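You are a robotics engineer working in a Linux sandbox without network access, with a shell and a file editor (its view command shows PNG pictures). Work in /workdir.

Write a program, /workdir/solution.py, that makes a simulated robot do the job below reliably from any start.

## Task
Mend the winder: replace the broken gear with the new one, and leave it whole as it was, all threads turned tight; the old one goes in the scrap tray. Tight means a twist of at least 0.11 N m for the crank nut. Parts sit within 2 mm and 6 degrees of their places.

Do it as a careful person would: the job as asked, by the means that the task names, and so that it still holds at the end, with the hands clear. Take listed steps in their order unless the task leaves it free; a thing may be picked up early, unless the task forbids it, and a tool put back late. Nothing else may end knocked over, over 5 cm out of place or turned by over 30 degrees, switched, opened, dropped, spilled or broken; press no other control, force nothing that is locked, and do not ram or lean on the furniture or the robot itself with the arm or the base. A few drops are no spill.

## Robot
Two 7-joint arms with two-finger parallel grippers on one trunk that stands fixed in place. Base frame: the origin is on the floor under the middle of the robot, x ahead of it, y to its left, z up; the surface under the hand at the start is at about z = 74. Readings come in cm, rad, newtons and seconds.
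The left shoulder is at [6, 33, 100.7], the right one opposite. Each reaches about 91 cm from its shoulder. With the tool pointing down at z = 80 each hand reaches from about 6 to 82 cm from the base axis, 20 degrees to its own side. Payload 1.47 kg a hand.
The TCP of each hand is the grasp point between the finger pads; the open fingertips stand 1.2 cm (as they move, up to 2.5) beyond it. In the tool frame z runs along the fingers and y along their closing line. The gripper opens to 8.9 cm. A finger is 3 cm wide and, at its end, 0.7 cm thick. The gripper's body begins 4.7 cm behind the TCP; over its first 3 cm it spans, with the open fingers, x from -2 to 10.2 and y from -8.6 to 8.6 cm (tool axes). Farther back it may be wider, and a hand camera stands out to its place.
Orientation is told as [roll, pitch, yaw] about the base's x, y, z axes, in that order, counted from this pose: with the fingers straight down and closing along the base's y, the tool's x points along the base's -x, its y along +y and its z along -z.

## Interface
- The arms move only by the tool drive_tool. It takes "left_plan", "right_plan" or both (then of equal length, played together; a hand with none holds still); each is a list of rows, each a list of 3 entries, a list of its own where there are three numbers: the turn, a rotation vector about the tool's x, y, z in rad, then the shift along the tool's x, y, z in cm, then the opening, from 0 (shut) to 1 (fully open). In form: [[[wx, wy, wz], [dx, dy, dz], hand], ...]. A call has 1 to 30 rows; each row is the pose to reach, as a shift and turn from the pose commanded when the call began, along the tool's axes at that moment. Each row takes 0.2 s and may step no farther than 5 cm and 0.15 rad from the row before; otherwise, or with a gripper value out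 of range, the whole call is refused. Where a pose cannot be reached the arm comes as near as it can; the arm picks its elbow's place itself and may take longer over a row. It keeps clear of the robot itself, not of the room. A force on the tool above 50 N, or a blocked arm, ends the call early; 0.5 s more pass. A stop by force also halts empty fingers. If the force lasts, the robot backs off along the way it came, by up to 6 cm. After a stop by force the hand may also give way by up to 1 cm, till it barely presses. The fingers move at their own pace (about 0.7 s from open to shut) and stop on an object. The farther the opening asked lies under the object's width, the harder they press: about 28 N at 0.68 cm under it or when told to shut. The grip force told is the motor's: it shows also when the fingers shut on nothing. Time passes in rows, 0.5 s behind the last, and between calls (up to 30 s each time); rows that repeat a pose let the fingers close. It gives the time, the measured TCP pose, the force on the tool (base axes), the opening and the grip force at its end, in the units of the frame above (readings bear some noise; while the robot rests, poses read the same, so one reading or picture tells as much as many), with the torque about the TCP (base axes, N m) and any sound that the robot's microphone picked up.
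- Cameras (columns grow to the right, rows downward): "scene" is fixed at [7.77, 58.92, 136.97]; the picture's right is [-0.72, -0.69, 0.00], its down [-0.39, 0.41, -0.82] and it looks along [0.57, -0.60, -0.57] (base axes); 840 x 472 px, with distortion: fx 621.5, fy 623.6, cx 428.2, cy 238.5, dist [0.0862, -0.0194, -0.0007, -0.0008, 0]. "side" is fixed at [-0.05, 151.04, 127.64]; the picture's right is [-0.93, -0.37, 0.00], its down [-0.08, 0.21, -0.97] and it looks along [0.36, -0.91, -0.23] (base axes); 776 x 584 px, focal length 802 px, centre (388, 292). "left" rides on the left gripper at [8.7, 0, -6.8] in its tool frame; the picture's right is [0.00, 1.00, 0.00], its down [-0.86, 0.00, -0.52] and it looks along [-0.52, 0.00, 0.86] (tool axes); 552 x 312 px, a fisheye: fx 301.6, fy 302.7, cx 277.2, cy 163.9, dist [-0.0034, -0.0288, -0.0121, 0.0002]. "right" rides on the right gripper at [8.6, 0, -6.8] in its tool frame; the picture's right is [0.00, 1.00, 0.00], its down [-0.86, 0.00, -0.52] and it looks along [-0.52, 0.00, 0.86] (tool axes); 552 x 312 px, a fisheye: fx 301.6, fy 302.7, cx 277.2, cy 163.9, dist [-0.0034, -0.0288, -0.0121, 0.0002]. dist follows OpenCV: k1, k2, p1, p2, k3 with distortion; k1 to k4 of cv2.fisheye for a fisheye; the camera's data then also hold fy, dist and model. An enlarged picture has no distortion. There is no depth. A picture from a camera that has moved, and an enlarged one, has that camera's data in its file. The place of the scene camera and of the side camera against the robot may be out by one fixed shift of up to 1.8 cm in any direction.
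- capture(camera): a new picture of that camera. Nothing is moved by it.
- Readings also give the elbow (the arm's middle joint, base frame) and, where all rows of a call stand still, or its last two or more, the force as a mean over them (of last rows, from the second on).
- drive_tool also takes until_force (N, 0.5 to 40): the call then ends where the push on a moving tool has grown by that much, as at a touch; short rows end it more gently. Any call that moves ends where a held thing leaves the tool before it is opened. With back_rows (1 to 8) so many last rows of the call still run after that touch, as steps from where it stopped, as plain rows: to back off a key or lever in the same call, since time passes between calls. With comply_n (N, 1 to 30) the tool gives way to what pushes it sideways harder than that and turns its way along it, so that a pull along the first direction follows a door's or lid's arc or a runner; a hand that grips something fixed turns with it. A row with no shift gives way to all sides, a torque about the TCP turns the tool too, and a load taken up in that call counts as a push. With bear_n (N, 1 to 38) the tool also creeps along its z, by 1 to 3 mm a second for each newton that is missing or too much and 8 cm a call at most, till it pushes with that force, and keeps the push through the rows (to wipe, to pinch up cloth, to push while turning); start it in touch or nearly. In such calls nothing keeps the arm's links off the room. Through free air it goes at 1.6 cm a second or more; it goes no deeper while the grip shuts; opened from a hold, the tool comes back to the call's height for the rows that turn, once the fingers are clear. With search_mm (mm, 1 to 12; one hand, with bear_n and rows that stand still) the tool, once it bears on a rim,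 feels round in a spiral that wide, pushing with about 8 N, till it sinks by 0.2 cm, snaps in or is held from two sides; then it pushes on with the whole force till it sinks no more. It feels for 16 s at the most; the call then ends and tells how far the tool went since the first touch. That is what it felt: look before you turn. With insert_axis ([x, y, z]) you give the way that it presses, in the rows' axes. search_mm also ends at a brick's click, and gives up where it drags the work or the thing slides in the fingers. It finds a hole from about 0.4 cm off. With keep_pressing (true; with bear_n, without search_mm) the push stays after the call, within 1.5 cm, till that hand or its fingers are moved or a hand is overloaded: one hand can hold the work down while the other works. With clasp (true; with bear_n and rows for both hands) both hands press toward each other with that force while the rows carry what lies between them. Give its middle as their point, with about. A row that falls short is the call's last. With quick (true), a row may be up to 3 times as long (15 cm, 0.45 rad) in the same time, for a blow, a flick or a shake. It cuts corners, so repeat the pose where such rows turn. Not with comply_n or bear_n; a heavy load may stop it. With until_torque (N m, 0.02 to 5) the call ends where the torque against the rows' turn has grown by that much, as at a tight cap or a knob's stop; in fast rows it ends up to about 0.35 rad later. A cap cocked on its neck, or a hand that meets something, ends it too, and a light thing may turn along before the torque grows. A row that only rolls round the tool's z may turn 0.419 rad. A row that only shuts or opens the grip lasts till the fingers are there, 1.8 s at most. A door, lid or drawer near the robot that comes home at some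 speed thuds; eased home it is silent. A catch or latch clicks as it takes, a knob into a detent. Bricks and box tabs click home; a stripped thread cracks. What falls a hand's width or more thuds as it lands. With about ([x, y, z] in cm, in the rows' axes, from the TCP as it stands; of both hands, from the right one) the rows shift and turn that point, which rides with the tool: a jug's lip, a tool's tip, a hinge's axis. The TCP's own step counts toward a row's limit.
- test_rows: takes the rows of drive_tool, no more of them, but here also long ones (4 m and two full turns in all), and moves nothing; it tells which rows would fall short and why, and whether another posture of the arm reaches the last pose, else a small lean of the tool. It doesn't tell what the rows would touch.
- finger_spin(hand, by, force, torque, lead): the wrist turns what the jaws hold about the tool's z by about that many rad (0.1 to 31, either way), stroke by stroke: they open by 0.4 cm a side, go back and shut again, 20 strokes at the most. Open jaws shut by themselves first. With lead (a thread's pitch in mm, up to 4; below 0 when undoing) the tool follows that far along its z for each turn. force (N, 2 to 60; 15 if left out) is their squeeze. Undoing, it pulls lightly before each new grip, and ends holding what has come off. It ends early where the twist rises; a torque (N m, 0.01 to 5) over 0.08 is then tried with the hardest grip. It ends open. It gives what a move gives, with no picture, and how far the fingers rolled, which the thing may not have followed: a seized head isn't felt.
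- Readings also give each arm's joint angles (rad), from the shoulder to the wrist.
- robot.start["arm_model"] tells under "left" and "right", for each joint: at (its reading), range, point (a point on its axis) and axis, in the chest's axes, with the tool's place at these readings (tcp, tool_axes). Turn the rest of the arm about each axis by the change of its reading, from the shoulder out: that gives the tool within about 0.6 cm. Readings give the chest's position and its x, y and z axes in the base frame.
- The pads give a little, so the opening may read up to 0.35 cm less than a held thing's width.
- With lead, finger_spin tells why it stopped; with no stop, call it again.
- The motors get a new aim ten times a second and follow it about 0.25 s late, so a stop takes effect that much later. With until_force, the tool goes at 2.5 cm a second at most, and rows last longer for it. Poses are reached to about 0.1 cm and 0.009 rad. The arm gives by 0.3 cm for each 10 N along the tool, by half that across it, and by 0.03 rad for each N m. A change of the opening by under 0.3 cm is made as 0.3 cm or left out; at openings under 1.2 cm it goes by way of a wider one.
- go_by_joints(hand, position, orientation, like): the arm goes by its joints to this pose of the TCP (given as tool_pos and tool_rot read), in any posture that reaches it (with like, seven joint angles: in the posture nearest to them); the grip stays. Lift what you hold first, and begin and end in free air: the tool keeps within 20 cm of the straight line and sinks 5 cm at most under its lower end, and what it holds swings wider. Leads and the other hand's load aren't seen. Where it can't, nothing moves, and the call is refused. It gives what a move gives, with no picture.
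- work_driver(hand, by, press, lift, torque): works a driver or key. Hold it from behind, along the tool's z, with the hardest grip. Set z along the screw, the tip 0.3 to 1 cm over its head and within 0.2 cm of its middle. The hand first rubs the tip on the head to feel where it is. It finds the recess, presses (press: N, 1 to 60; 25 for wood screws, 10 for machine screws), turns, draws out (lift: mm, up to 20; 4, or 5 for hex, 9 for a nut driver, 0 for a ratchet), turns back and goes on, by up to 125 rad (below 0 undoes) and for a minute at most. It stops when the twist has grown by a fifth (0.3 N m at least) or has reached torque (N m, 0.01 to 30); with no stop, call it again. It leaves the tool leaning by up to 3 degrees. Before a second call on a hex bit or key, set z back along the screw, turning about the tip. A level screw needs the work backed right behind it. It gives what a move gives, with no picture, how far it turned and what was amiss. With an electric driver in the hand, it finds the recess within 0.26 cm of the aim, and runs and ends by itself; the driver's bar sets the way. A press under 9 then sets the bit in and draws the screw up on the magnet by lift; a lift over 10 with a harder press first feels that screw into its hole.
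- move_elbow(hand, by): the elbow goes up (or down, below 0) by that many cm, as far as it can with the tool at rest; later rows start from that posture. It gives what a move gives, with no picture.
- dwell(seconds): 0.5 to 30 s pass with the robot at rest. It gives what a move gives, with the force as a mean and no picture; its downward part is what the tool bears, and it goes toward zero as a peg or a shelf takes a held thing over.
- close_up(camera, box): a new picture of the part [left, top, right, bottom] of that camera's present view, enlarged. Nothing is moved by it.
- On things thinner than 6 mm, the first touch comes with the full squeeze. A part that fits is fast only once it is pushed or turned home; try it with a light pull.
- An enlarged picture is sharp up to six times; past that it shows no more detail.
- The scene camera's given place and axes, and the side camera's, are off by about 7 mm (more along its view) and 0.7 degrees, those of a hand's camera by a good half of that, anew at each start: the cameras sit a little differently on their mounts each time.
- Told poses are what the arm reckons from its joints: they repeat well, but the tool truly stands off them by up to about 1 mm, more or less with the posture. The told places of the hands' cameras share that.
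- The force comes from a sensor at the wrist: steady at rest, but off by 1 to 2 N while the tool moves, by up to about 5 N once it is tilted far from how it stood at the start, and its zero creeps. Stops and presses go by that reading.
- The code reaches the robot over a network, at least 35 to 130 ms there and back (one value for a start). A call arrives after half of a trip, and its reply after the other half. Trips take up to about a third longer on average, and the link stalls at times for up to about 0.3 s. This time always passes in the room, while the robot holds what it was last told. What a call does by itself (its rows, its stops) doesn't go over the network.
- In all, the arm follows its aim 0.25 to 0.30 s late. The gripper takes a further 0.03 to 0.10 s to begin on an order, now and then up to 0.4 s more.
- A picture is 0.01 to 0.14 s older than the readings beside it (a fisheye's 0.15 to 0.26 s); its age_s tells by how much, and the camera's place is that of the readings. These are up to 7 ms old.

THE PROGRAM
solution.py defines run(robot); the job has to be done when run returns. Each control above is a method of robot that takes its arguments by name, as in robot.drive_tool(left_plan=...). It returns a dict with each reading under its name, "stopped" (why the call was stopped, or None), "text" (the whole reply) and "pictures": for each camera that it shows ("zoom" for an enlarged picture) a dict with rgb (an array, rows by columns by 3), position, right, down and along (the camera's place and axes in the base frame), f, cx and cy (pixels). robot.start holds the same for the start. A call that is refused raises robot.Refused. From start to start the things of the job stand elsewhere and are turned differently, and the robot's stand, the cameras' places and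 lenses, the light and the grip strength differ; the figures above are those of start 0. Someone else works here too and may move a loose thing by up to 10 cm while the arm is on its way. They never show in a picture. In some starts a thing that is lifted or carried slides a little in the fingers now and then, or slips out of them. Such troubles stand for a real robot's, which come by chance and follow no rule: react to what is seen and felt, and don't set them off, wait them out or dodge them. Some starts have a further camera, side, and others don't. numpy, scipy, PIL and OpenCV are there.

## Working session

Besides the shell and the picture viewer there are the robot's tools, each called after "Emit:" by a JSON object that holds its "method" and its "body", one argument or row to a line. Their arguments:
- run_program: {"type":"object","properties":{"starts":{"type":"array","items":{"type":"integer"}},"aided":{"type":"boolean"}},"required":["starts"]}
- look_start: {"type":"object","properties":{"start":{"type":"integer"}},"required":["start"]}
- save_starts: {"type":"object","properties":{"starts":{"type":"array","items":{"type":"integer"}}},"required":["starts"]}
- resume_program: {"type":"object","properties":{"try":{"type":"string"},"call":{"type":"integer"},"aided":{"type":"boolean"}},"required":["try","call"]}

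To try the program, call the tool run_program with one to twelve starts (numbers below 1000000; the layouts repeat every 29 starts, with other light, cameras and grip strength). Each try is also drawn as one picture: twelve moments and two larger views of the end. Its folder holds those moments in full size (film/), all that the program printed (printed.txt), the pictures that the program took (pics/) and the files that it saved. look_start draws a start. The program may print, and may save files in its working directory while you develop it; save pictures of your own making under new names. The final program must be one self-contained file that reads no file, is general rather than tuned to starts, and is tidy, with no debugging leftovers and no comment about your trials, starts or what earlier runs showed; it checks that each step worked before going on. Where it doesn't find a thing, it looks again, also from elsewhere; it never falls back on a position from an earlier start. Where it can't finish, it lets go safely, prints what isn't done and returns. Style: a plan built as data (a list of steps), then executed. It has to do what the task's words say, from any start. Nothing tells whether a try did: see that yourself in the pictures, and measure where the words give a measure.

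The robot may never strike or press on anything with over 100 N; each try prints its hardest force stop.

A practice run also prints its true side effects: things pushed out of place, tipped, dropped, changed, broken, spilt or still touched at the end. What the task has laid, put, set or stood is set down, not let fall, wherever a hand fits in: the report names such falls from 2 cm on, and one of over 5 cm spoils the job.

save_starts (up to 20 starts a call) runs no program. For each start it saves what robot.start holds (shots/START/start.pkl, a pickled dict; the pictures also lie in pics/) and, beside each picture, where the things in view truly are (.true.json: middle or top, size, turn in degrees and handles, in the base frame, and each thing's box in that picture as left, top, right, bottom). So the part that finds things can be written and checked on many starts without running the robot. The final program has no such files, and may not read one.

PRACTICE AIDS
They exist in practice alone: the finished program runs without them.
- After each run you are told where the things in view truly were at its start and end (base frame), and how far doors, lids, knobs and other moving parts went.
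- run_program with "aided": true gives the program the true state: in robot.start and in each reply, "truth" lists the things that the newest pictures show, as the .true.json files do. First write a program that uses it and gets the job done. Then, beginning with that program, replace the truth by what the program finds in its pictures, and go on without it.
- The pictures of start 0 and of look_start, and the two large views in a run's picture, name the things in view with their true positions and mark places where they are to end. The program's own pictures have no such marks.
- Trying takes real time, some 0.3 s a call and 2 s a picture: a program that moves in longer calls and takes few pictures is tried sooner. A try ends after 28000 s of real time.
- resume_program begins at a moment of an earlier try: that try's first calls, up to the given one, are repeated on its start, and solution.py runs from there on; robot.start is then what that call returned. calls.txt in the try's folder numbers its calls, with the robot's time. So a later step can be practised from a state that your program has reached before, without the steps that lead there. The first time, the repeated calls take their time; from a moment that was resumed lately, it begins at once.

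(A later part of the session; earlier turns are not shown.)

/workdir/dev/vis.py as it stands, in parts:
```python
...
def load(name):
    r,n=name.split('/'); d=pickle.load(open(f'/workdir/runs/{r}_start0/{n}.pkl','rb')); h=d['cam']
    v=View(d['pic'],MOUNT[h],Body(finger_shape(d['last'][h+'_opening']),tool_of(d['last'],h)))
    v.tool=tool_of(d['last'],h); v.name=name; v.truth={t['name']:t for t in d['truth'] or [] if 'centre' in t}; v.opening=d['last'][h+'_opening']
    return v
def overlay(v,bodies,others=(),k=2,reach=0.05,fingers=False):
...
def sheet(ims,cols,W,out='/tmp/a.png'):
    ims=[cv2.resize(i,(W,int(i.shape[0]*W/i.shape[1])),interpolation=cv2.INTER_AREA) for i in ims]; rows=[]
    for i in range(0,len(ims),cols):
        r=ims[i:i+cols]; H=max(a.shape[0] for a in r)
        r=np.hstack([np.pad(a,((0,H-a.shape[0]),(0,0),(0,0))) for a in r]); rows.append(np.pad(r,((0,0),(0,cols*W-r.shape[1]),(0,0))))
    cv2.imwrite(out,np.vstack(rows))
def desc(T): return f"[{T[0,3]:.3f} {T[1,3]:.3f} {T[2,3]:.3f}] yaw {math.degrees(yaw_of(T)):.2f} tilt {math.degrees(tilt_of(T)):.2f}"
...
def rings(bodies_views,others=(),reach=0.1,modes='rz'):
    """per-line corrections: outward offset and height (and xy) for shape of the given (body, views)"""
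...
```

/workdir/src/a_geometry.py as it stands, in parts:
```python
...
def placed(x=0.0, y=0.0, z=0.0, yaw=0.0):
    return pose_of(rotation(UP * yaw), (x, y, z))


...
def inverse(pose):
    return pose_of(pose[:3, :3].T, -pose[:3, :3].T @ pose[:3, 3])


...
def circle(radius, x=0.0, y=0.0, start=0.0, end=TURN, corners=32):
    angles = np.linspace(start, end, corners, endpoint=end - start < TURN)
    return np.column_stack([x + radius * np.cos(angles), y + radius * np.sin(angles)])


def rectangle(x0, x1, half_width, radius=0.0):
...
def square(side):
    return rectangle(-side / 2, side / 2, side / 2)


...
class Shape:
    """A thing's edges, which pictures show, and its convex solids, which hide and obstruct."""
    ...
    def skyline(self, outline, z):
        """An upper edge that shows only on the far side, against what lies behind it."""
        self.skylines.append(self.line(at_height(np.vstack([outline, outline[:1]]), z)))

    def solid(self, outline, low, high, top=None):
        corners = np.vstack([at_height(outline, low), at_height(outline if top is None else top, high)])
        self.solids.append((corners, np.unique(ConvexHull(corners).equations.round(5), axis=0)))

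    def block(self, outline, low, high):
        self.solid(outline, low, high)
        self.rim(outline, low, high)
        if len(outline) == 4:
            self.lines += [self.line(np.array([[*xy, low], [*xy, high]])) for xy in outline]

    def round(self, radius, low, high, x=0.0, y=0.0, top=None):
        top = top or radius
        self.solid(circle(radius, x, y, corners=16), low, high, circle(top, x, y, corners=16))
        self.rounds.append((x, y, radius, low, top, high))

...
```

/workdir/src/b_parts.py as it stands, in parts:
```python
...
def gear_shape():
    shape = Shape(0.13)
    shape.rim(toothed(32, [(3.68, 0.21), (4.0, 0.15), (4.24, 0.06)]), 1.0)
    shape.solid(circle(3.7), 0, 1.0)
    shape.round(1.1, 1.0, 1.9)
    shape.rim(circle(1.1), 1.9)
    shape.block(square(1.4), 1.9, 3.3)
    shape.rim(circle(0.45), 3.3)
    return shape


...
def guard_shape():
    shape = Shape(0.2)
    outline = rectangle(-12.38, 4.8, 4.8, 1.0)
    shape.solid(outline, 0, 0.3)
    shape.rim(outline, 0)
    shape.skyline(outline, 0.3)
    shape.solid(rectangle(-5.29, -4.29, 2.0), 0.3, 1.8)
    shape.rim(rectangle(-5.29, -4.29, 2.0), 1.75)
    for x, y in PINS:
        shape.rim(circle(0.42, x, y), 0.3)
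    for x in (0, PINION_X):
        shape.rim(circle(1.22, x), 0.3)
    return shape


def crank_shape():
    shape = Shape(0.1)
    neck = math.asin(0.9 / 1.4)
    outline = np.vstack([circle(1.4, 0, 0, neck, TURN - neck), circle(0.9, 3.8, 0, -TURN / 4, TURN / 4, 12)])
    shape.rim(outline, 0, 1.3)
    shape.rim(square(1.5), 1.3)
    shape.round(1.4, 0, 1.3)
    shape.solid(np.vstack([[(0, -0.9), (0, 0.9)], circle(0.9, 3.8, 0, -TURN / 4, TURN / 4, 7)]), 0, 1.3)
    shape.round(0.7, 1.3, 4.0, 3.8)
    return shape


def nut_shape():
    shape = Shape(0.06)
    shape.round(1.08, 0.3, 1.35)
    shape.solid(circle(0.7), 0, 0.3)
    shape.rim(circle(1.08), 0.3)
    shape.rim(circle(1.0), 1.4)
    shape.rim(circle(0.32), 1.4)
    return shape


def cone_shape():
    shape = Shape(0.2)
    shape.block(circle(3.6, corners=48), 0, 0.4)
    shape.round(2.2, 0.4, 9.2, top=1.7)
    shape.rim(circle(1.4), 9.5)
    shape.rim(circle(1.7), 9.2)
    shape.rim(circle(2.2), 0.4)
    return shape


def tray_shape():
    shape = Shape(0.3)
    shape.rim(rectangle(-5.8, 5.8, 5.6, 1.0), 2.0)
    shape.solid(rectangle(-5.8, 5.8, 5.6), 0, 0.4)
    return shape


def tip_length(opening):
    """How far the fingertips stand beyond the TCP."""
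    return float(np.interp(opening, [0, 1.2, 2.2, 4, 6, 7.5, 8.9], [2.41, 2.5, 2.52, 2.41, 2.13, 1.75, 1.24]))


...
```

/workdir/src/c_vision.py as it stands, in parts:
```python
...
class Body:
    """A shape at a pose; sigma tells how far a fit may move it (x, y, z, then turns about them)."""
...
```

View /tmp/a.png

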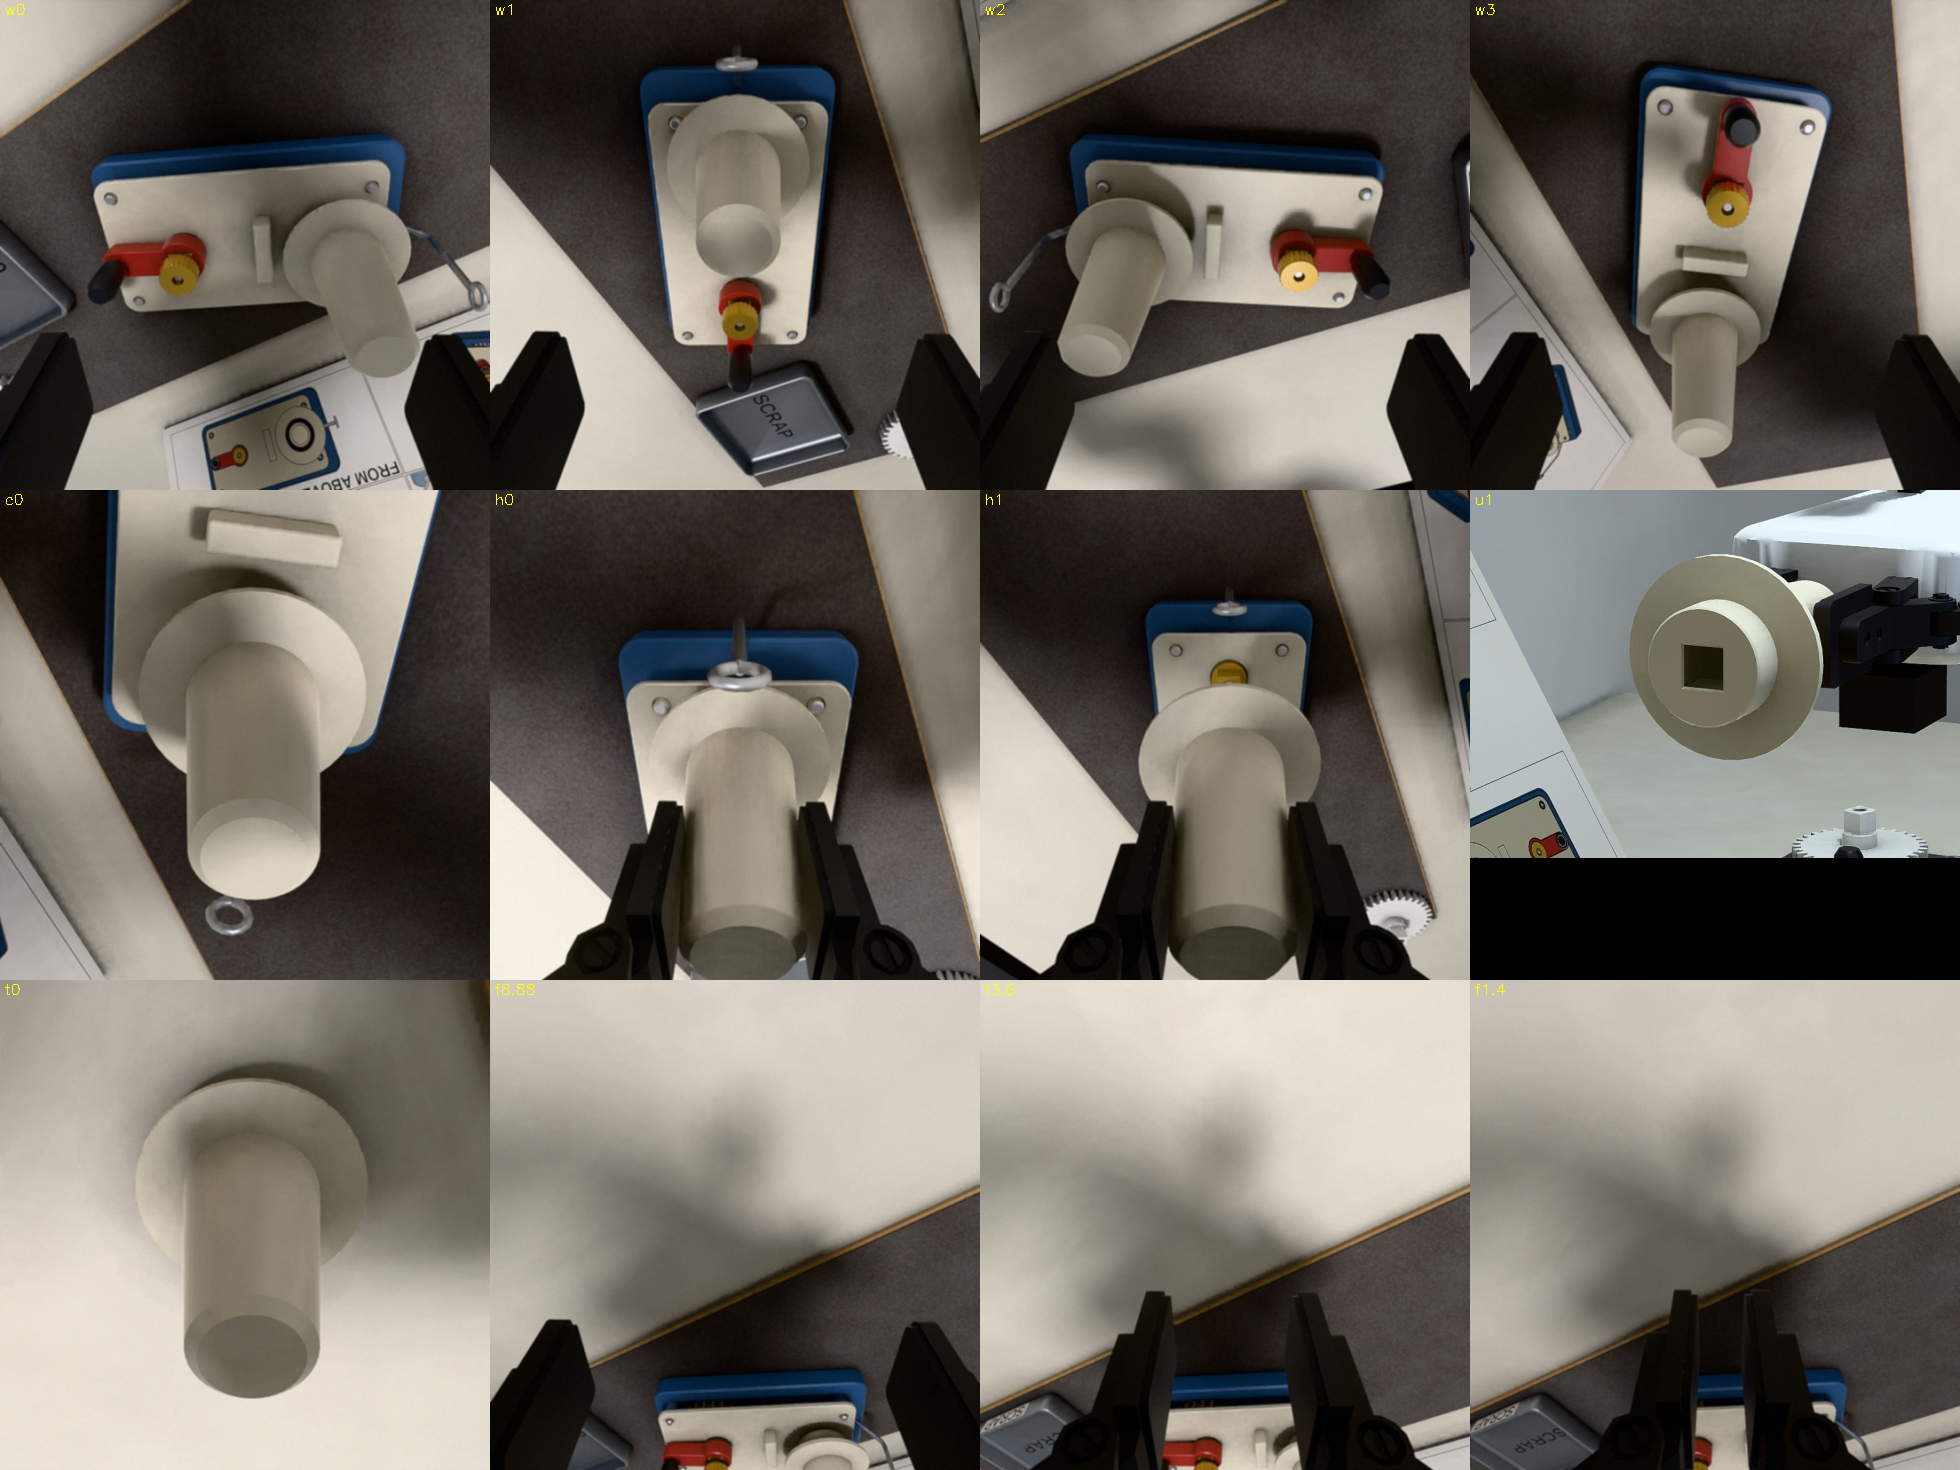

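```bash
cd /workdir && python - <<'E'
s=open('src/b_parts.py').read()
a=s.index('def crank_shape'); 
s=s[:a]+'''def crank_shape():
    shape = Shape(0.1)
    neck = math.asin(0.9 / 1.4)
    outline = np.vstack([circle(1.4, 0, 0, neck, TURN - neck), circle(0.9, 3.9, 0, -TURN / 4, TURN / 4, 12)])
    shape.rim(outline, 0.06, 1.14)
    shape.rim(square(1.5), 1.18)
    shape.round(1.4, 0.06, 1.14)
    shape.solid(np.vstack([[(0, -0.9), (0, 0.9)], circle(0.9, 3.9, 0, -TURN / 4, TURN / 4, 7)]), 0, 1.14)
    shape.round(0.75, 1.6, 3.7, 3.9)
    shape.solid(circle(0.5, 3.9, corners=8), 1.2, 4.2)
    return shape


def nut_shape():
    shape = Shape(0.06)
    shape.round(1.07, 0.32, 1.3)
    shape.solid(circle(0.7, corners=12), 0, 1.4)
    shape.rim(circle(1.06), 0.32)
    shape.rim(circle(1.02), 1.4)
    shape.rim(circle(0.33), 1.4)
    return shape


def cone_shape():
    shape = Shape(0.18)
    shape.round(2.1, 0, 1.6)
    shape.rim(circle(2.1), 0)
    shape.solid(circle(3.6, corners=24), 1.6, 1.8)
    shape.rim(circle(3.6, corners=48), 1.6)
    shape.skyline(circle(3.6, corners=48), 1.8)
    shape.round(2.1, 1.8, 9.0, top=1.6)
    shape.rim(circle(2.1), 1.8)
    shape.rim(circle(1.6), 9.0)
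    shape.solid(circle(1.6, corners=16), 9.0, 9.5, circle(1.3, corners=16))
    shape.rim(circle(1.3), 9.5)
    return shape


def tray_shape():
    shape = Shape(0.3)
    shape.skyline(rectangle(-5.8, 5.8, 5.6, 1.0), 1.9)
    shape.rim(rectangle(-5.5, 5.5, 5.3, 0.8), 1.95)
    shape.rim(rectangle(-5.75, 5.75, 5.55, 1.0), 0.1)
    shape.solid(rectangle(-5.75, 5.75, 5.55, 1.0), 0, 0.4)
    for side in (-1, 1):
        shape.solid(rectangle(-0.1, 0.1, 5.3) + (side * 5.65, 0), 0, 1.9)
        shape.solid(rectangle(-5.5, 5.5, 0.1) + (0, side * 5.45), 0, 1.9)
    return shape


'''+s[s.index('def tip_length'):]
s=s.replace("shape.block(square(1.4), 1.9, 3.3)\n    shape.rim(circle(0.45), 3.3)","shape.block(square(1.4), 1.9, 3.26)\n    shape.rim(circle(0.43), 3.28)").replace("shape.rim(circle(1.1), 1.9)","shape.rim(circle(1.09), 1.88)").replace("round(1.1, 1.0, 1.9)","round(1.09, 1.0, 1.88)")
s=s.replace("circle(0.42, x, y), 0.3","circle(0.4, x, y), 0.3").replace("circle(1.22, x)","circle(1.2, x)")
open('src/b_parts.py','w').write(s)
E
cat > dev/m4.py <<'E'
exec(open('/workdir/dev/vis.py').read())
def tb(v,name,shape,sig=FLAT,dx=0):
    t=v.truth[name]; return Body(shape,placed(*t['centre'][:2],t['foot_top_z'][0],math.radians(t['yaw']))@placed(dx),sig)
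ims=[]
for names,nm,sh,dx in ((('015/t0','015/t1','015/t2'),'winding cone',cone_shape(),0),(('015/c0','015/c1','015/c2','015/w0','015/w2'),'winding cone',cone_shape(),0),(('008/b0','008/b1','008/b2'),'winder crank',crank_shape(),-1.7),(('012/nut0','012/nut1','012/nut2'),'crank nut',nut_shape(),0),(('011/t0','011/t1','011/t2','011/t3'),'scrap tray',tray_shape(),0)):
    V=[load(n) for n in names]; X=[]
    for v in V:
        x=tb(v,nm,sh,[1,1,1e-4,1e-4,1e-4,.2],dx); fit([x],[v],reaches=(.3,.2,.15,.1,.05)); print('   ',nm,desc(x.pose),x.score); X.append((x,[v],[]))
    rings(X,reach=.2); ims+=[overlay(v[0],[x]) for x,v,_ in X[:2]]
sheet(ims,4,500)
E
python dev/m4.py
```

```text
    winding cone [39.153 30.040 74.000] yaw -117.85 tilt 0.00 0.5063770809371926
    winding cone [39.061 30.102 74.000] yaw -126.35 tilt 0.00 0.40912743417690306
    winding cone [39.134 30.157 74.000] yaw -121.40 tilt 0.00 0.3961935789742927
  line 1 mid [0.  0.  1.6] size [7.188 7.2  ] n 192 good 0.78 dr 0.013 dz 0.045 dx -0.000 dy -0.000
  line 2 mid [-0.004  0.     1.8  ] size [4.191 4.191] n 115 good 0.31 dr -0.021 dz 0.059 dx -0.000 dy 0.000
  line 3 mid [0. 0. 9.] size [3.182 3.182] n 124 good 0.53 dr -0.098 dz 0.148 dx -0.000 dy -0.000
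  line 4 mid [-0.004  0.     9.5  ] size [2.591 2.591] n 135 good 0.45 dr -0.091 dz -0.050 dx -0.000 dy -0.000
  line 5 mid [0.  0.  1.8] size [7.188 7.2  ] n 148 good 0.59 dr 0.004 dz 0.124 dx -0.000 dy -0.000
    winding cone [62.807 22.670 78.600] yaw -126.76 tilt 0.00 0.5021135027399669
    winding cone [62.717 22.592 78.600] yaw -128.53 tilt 0.00 0.48014375867208253
    winding cone [62.725 22.425 78.600] yaw -122.66 tilt 0.00 0.31705688087043793
    winding cone [62.880 22.480 78.600] yaw -120.66 tilt 0.00 0.41732210106359674
    winding cone [62.786 22.548 78.600] yaw -122.26 tilt 0.00 0.5601933109909677
  line 1 mid [0.  0.  1.6] size [7.188 7.2  ] n 325 good 0.71 dr 0.031 dz 0.062 dx 0.000 dy -0.000
  line 2 mid [-0.004  0.     1.8  ] size [4.191 4.191] n 192 good 0.35 dr 0.001 dz 0.075 dx 0.000 dy -0.000
  line 3 mid [0. 0. 9.] size [3.182 3.182] n 189 good 0.37 dr -0.085 dz 0.060 dx 0.000 dy -0.000
  line 4 mid [-0.004  0.     9.5  ] size [2.591 2.591] n 206 good 0.42 dr -0.080 dz -0.085 dx 0.000 dy -0.000
  line 5 mid [0.  0.  1.8] size [7.188 7.2  ] n 243 good 0.46 dr 0.007 dz 0.085 dx 0.000 dy -0.000
    winder crank [53.793 38.647 74.800] yaw -121.03 tilt 0.00 0.8073539108861286
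    winder crank [53.784 38.620 74.800] yaw -120.76 tilt 0.00 0.8436542012627415
    winder crank [53.752 38.584 74.800] yaw -120.75 tilt 0.00 0.8263976018750124
  line 0 mid [ 1.698 -0.     0.06 ] size [6.186 2.792] n 194 good 0.88 dr 0.014 dz 0.040 dx -0.000 dy 0.000
  line 1 mid [ 1.698 -0.     1.14 ] size [6.186 2.792] n 407 good 0.88 dr 0.004 dz 0.000 dx -0.000 dy -0.000
  line 2 mid [0.   0.   1.18] size [1.5 1.5] n 180 good 0.78 dr -0.026 dz -0.049 dx -0.000 dy 0.000
    crank nut [53.194 45.908 74.800] yaw -96.90 tilt 0.00 0.8602213082682156
    crank nut [53.103 45.854 74.800] yaw -98.21 tilt 0.00 0.789262579268379
    crank nut [53.153 45.861 74.800] yaw -97.30 tilt 0.00 0.7810494548237417
  line 0 mid [-0.001 -0.     0.32 ] size [2.117 2.117] n 171 good 0.61 dr 0.030 dz 0.073 dx 0.000 dy -0.000
  line 1 mid [-0.001 -0.     1.4  ] size [2.037 2.037] n 321 good 0.76 dr 0.013 dz -0.001 dx 0.000 dy -0.000
  line 2 mid [-0.001 -0.     1.4  ] size [0.657 0.657] n 105 good 0.98 dr 0.001 dz -0.005 dx 0.000 dy -0.000
    scrap tray [52.310 -2.575 74.800] yaw -94.10 tilt 0.00 0.8398304030571728
    scrap tray [52.316 -2.538 74.800] yaw -94.14 tilt 0.00 0.7699814109300719
    scrap tray [52.260 -2.581 74.800] yaw -94.03 tilt 0.00 0.5482870593740364
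    scrap tray [52.303 -2.528 74.800] yaw -94.16 tilt 0.00 0.7669495650722409
  line 0 mid [0.   0.   1.95] size [11.  10.6] n 556 good 0.69 dr 0.017 dz -0.024 dx -0.000 dy 0.000
  line 1 mid [0.  0.  0.1] size [11.5 11.1] n 127 good 0.68 dr -0.018 dz -0.006 dx 0.000 dy -0.000
  line 2 mid [0.  0.  1.9] size [11.6 11.2] n 438 good 0.69 dr -0.026 dz 0.033 dx 0.000 dy -0.000
```

View /tmp/a.png

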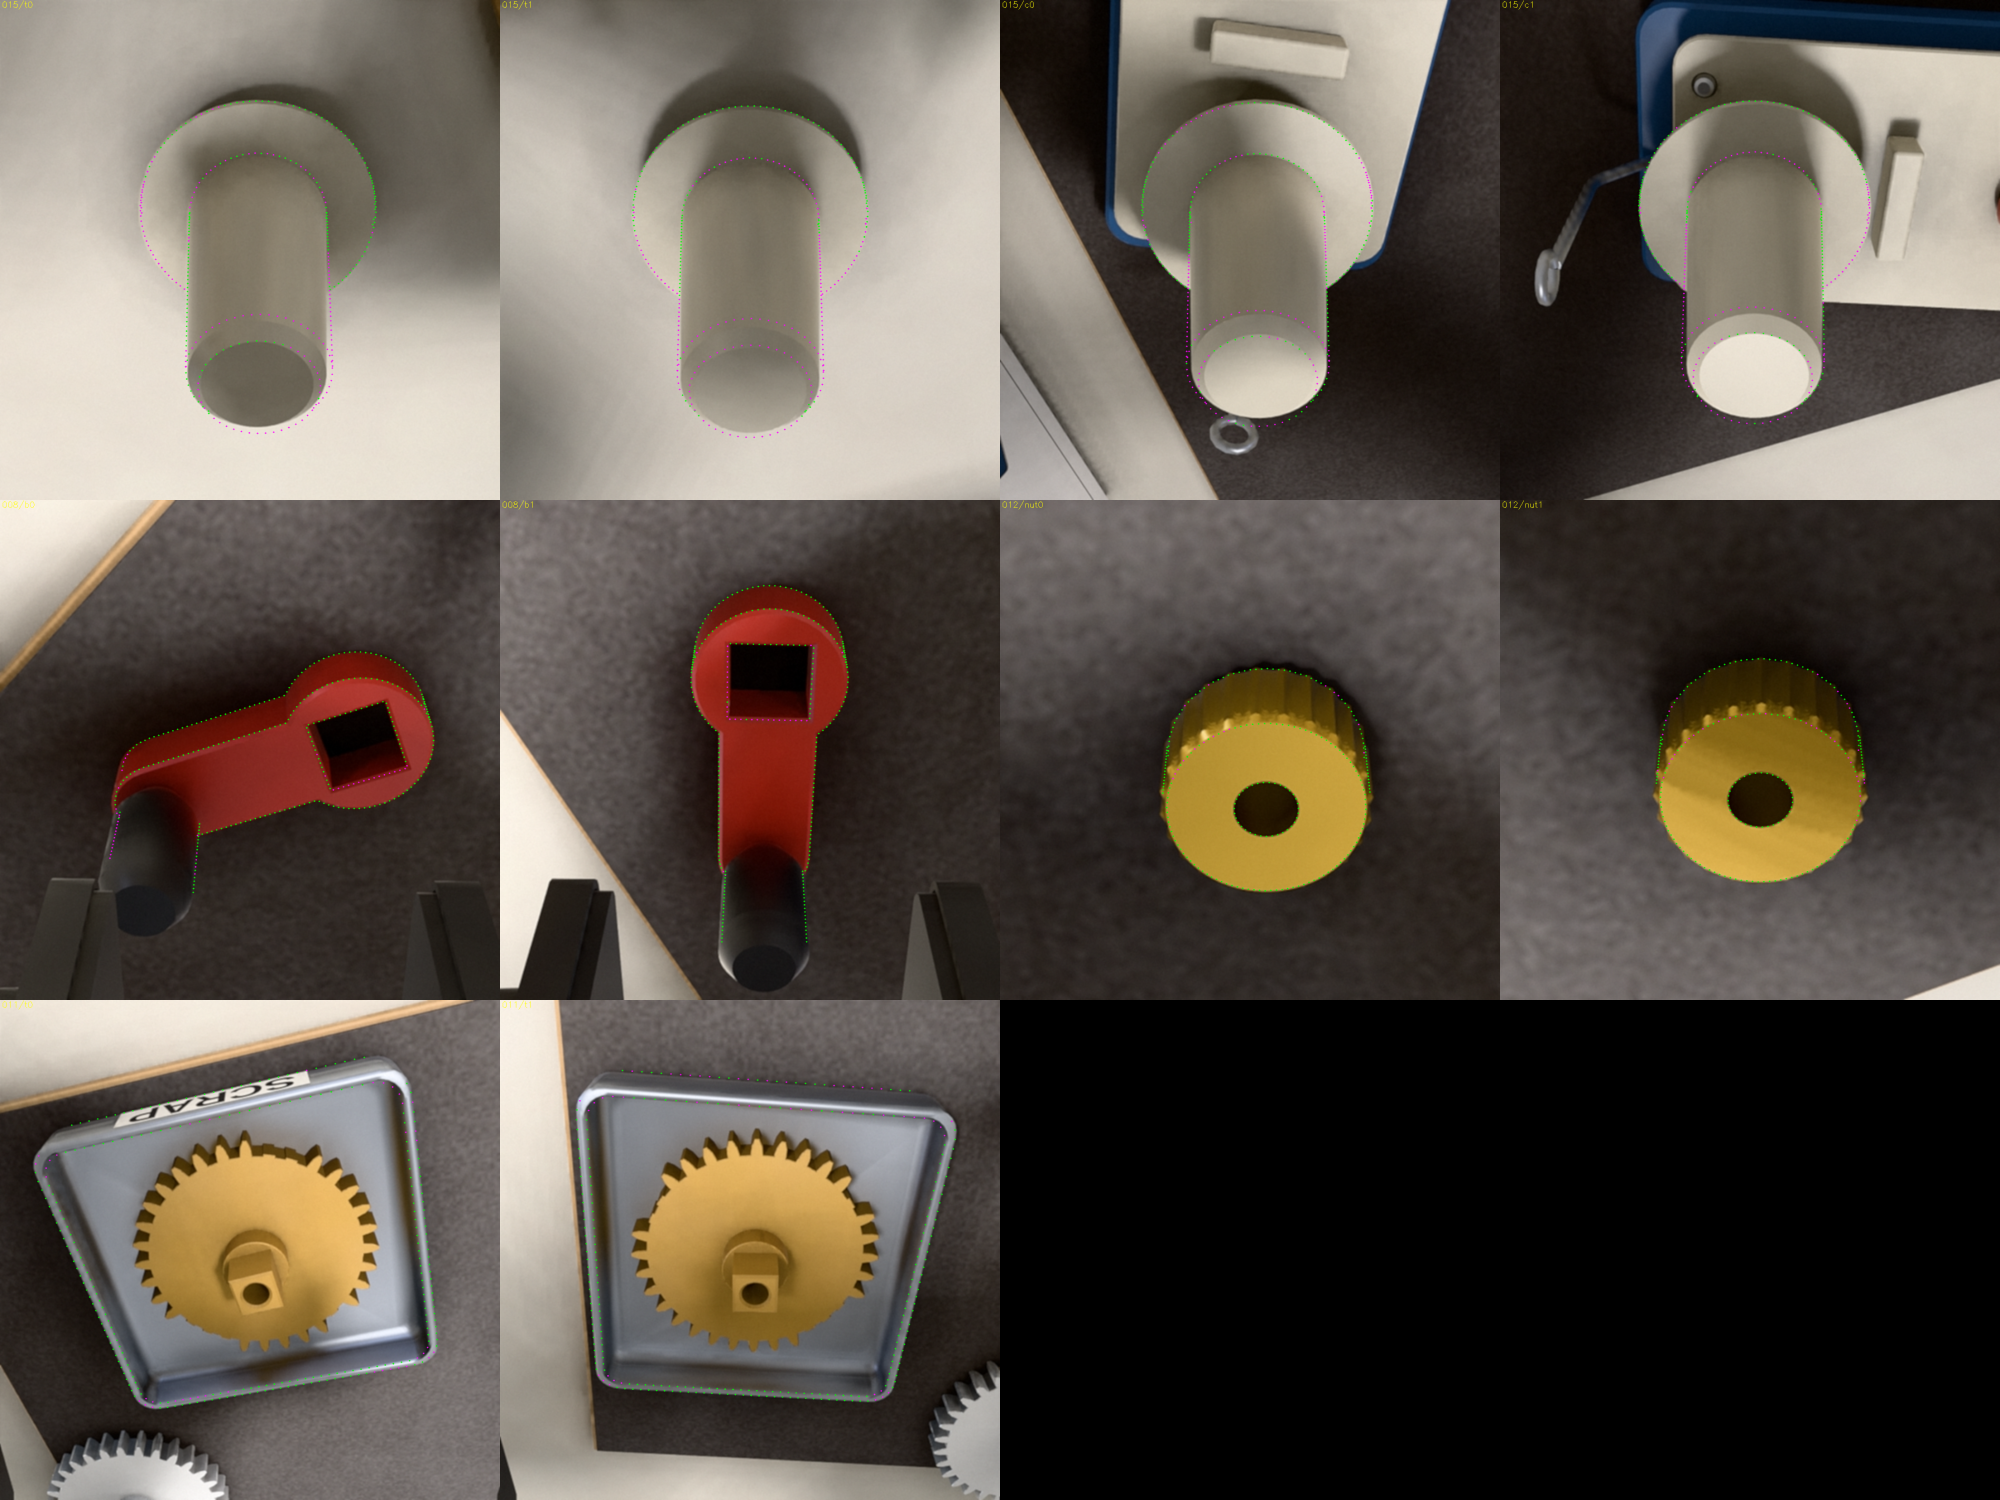

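```bash
cd /workdir && python - <<'E'
s=open('src/b_parts.py').read()
a=s.index('def cone_shape'); b=s.index('def tray_shape')
s=s[:a]+'''def cone_shape():
    shape = Shape(0.18)
    shape.round(2.1, 0, 1.7)
    shape.rim(circle(2.1), 0)
    shape.solid(circle(3.6, corners=24), 1.7, 1.9)
    shape.rim(circle(3.61, corners=48), 1.68)
    shape.skyline(circle(3.61, corners=48), 1.9)
    shape.round(2.1, 1.9, 9.1, top=1.5)
    shape.rim(circle(2.1), 1.9)
    shape.rim(circle(1.5), 9.1)
    shape.solid(circle(1.5, corners=16), 9.1, 9.5, circle(1.2, corners=16))
    shape.rim(circle(1.2), 9.5)
    return shape


'''+s[b:]
s=s.replace("shape.round(1.07, 0.32, 1.3)","shape.round(1.08, 0.38, 1.3)").replace("circle(1.06), 0.32","circle(1.08), 0.38").replace("circle(1.02), 1.4","circle(1.03), 1.4").replace("square(1.5), 1.18","square(1.46), 1.15").replace("outline, 0.06, 1.14","outline, 0.07, 1.14")
open('src/b_parts.py','w').write(s)
E
cat > dev/m4.py <<'E'
exec(open('/workdir/dev/vis.py').read())
def tb(v,name,shape,sig=FLAT,dx=0):
    t=v.truth[name]; return Body(shape,placed(*t['centre'][:2],t['foot_top_z'][0],math.radians(t['yaw']))@placed(dx),sig)
ims=[]
for names,nm,sh,dx in ((('015/t0','015/t1','015/t2'),'winding cone',cone_shape(),0),(('015/c0','015/c1','015/c2','015/w0','015/w2'),'winding cone',cone_shape(),0),(('015/h0','015/h1'),'winding cone',cone_shape(),0)):
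    V=[load(n) for n in names]; X=[]
    for v in V:
        x=tb(v,nm,sh,[1,1,1,.05,.05,1e-4],dx); fit([x],[v],reaches=(.3,.2,.15,.1,.05)); print('   ',nm,desc(x.pose),x.score, desc(inverse(v.tool)@x.pose)); X.append((x,[v],[]))
    rings(X,reach=.1); ims+=[overlay(v[0],[x]) for x,v,_ in X[:2]]
# fingers: rectify onto plane x=+1.5 / 1.4 in tool frame
for n in ('015/f8.88','015/f3.6','015/f1.4','015/h1','012/i0','015/t0'):
    v=load(n); v.rgb=(255*(v.rgb/255.)**.5).astype(np.uint8); ims.append(overlay(v,[],fingers=True)); print(n,v.opening)
sheet(ims,4,500)
E
python dev/m4.py
```

```text
    winding cone [39.137 30.076 74.004] yaw -119.00 tilt 0.33 0.7722377300549433 [-1.539 0.073 14.332] yaw -77.94 tilt 179.88
    winding cone [39.063 30.105 74.005] yaw -119.00 tilt 0.17 0.7605983469356006 [-1.662 -0.123 14.285] yaw -177.39 tilt 179.76
    winding cone [39.136 30.153 74.001] yaw -119.00 tilt 0.16 0.7764758876025417 [-1.913 -0.041 14.292] yaw -13.24 tilt 179.79
  line 1 mid [0.   0.   1.68] size [7.208 7.22 ] n 201 good 0.87 dr 0.007 dz 0.012 dx 0.000 dy -0.000
  line 2 mid [-0.004  0.     1.9  ] size [4.191 4.191] n 117 good 0.35 dr -0.019 dz 0.015 dx -0.000 dy 0.000
  line 3 mid [0.  0.  9.1] size [2.982 2.982] n 129 good 0.77 dr -0.006 dz 0.078 dx 0.000 dy -0.000
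  line 4 mid [0.  0.  9.5] size [2.382 2.4  ] n 126 good 0.76 dr -0.006 dz -0.016 dx 0.000 dy -0.000
  line 5 mid [0.  0.  1.9] size [7.208 7.22 ] n 152 good 0.76 dr -0.005 dz 0.018 dx -0.000 dy -0.000
    winding cone [62.755 22.570 78.643] yaw -119.00 tilt 0.14 0.7388489056101496 [-1.844 -0.169 14.583] yaw -67.71 tilt 179.61
    winding cone [62.734 22.560 78.625] yaw -119.00 tilt 0.05 0.7806675080041311 [-1.721 -0.063 14.702] yaw -8.77 tilt 179.84
    winding cone [62.758 22.513 78.600] yaw -119.00 tilt 0.07 0.5772451755571354 [-1.689 0.056 14.686] yaw 133.00 tilt 179.89
    winding cone [62.875 22.496 78.629] yaw -119.00 tilt 0.76 0.6375757384459946 [-4.021 5.715 14.949] yaw -167.21 tilt 179.33
    winding cone [62.814 22.477 78.730] yaw -119.00 tilt 0.62 0.7057921355204725 [-3.784 -5.633 14.837] yaw 155.25 tilt 179.48
  line 1 mid [0.   0.   1.68] size [7.208 7.22 ] n 335 good 0.75 dr 0.003 dz 0.007 dx -0.000 dy -0.000
  line 2 mid [-0.004  0.     1.9  ] size [4.191 4.191] n 194 good 0.43 dr -0.012 dz 0.171 dx -0.000 dy -0.000
  line 3 mid [0.  0.  9.1] size [2.982 2.982] n 195 good 0.65 dr 0.004 dz 0.021 dx -0.000 dy -0.000
  line 4 mid [0.  0.  9.5] size [2.382 2.4  ] n 197 good 0.57 dr 0.002 dz -0.061 dx -0.000 dy 0.000
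  line 5 mid [0.  0.  1.9] size [7.208 7.22 ] n 249 good 0.74 dr -0.008 dz 0.007 dx -0.000 dy -0.000
    winding cone [62.794 22.416 78.630] yaw -119.00 tilt 1.03 0.5295797541306201 [0.032 0.109 7.890] yaw 24.26 tilt 178.95
    winding cone [62.802 22.511 87.160] yaw -119.00 tilt 0.80 0.6446630182328272 [0.062 0.089 7.880] yaw 37.34 tilt 179.17
  line 1 mid [0.   0.   1.68] size [7.208 7.22 ] n 124 good 0.71 dr 0.015 dz 0.051 dx 0.000 dy 0.000
  line 2 mid [-0.004  0.     1.9  ] size [4.191 4.191] n 74 good 0.71 dr 0.000 dz 0.223 dx 0.000 dy -0.000
  line 3 mid [0.  0.  9.1] size [2.982 2.982] n 68 good 0.61 dr -0.033 dz 0.076 dx 0.000 dy 0.000
  line 4 mid [0.  0.  9.5] size [2.382 2.4  ] n 56 good 0.75 dr -0.023 dz -0.026 dx -0.000 dy -0.000
  line 5 mid [0.  0.  1.9] size [7.208 7.22 ] n 60 good 0.63 dr -0.003 dz -0.006 dx -0.000 dy -0.000
015/f8.88 8.88
015/f3.6 3.59
015/f1.4 1.41
015/h1 3.59
012/i0 1.41
015/t0 8.88
```

View /tmp/a.png

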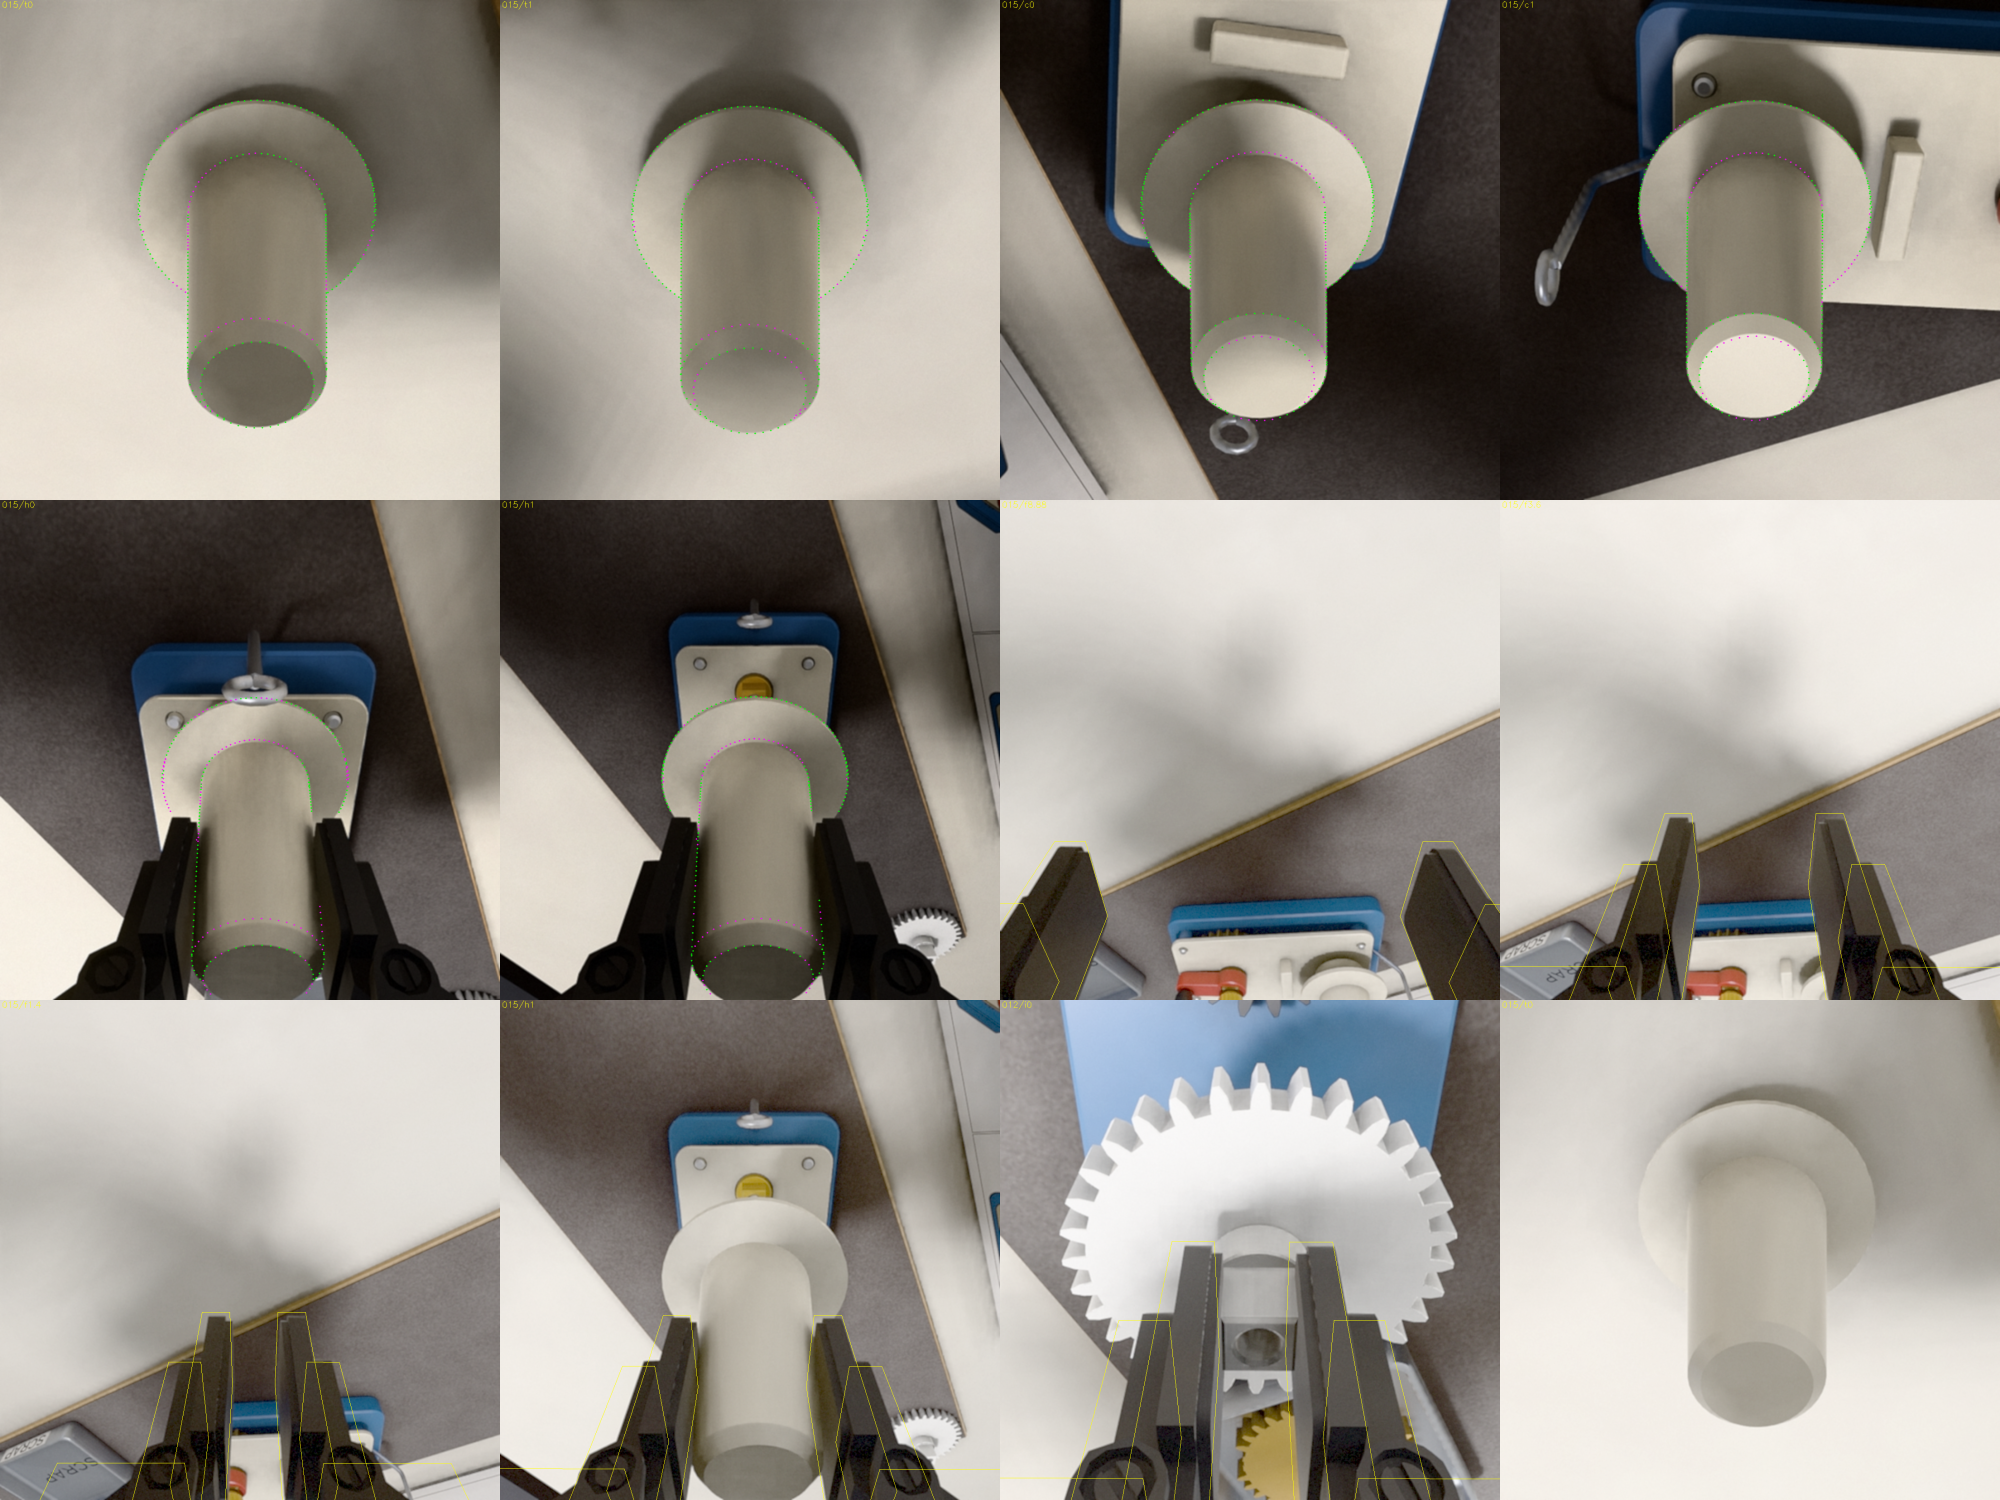

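```bash
cd /workdir && cat > dev/m5.py <<'E'
exec(open('/workdir/dev/vis.py').read())
ims=[]
for n in ('015/f3.6','008/a3','015/w3','015/w1'):
    v=load(n); im=(255*(v.rgb/255.)**.45).astype(np.uint8)[300:,:,::-1]; ims.append(cv2.resize(im,None,fx=3.5,fy=3.5,interpolation=cv2.INTER_CUBIC)); print(v.opening)
sheet(ims[:3],1,1500)
E
python dev/m5.py
```

```text
3.59
3.49
8.84
8.84
```

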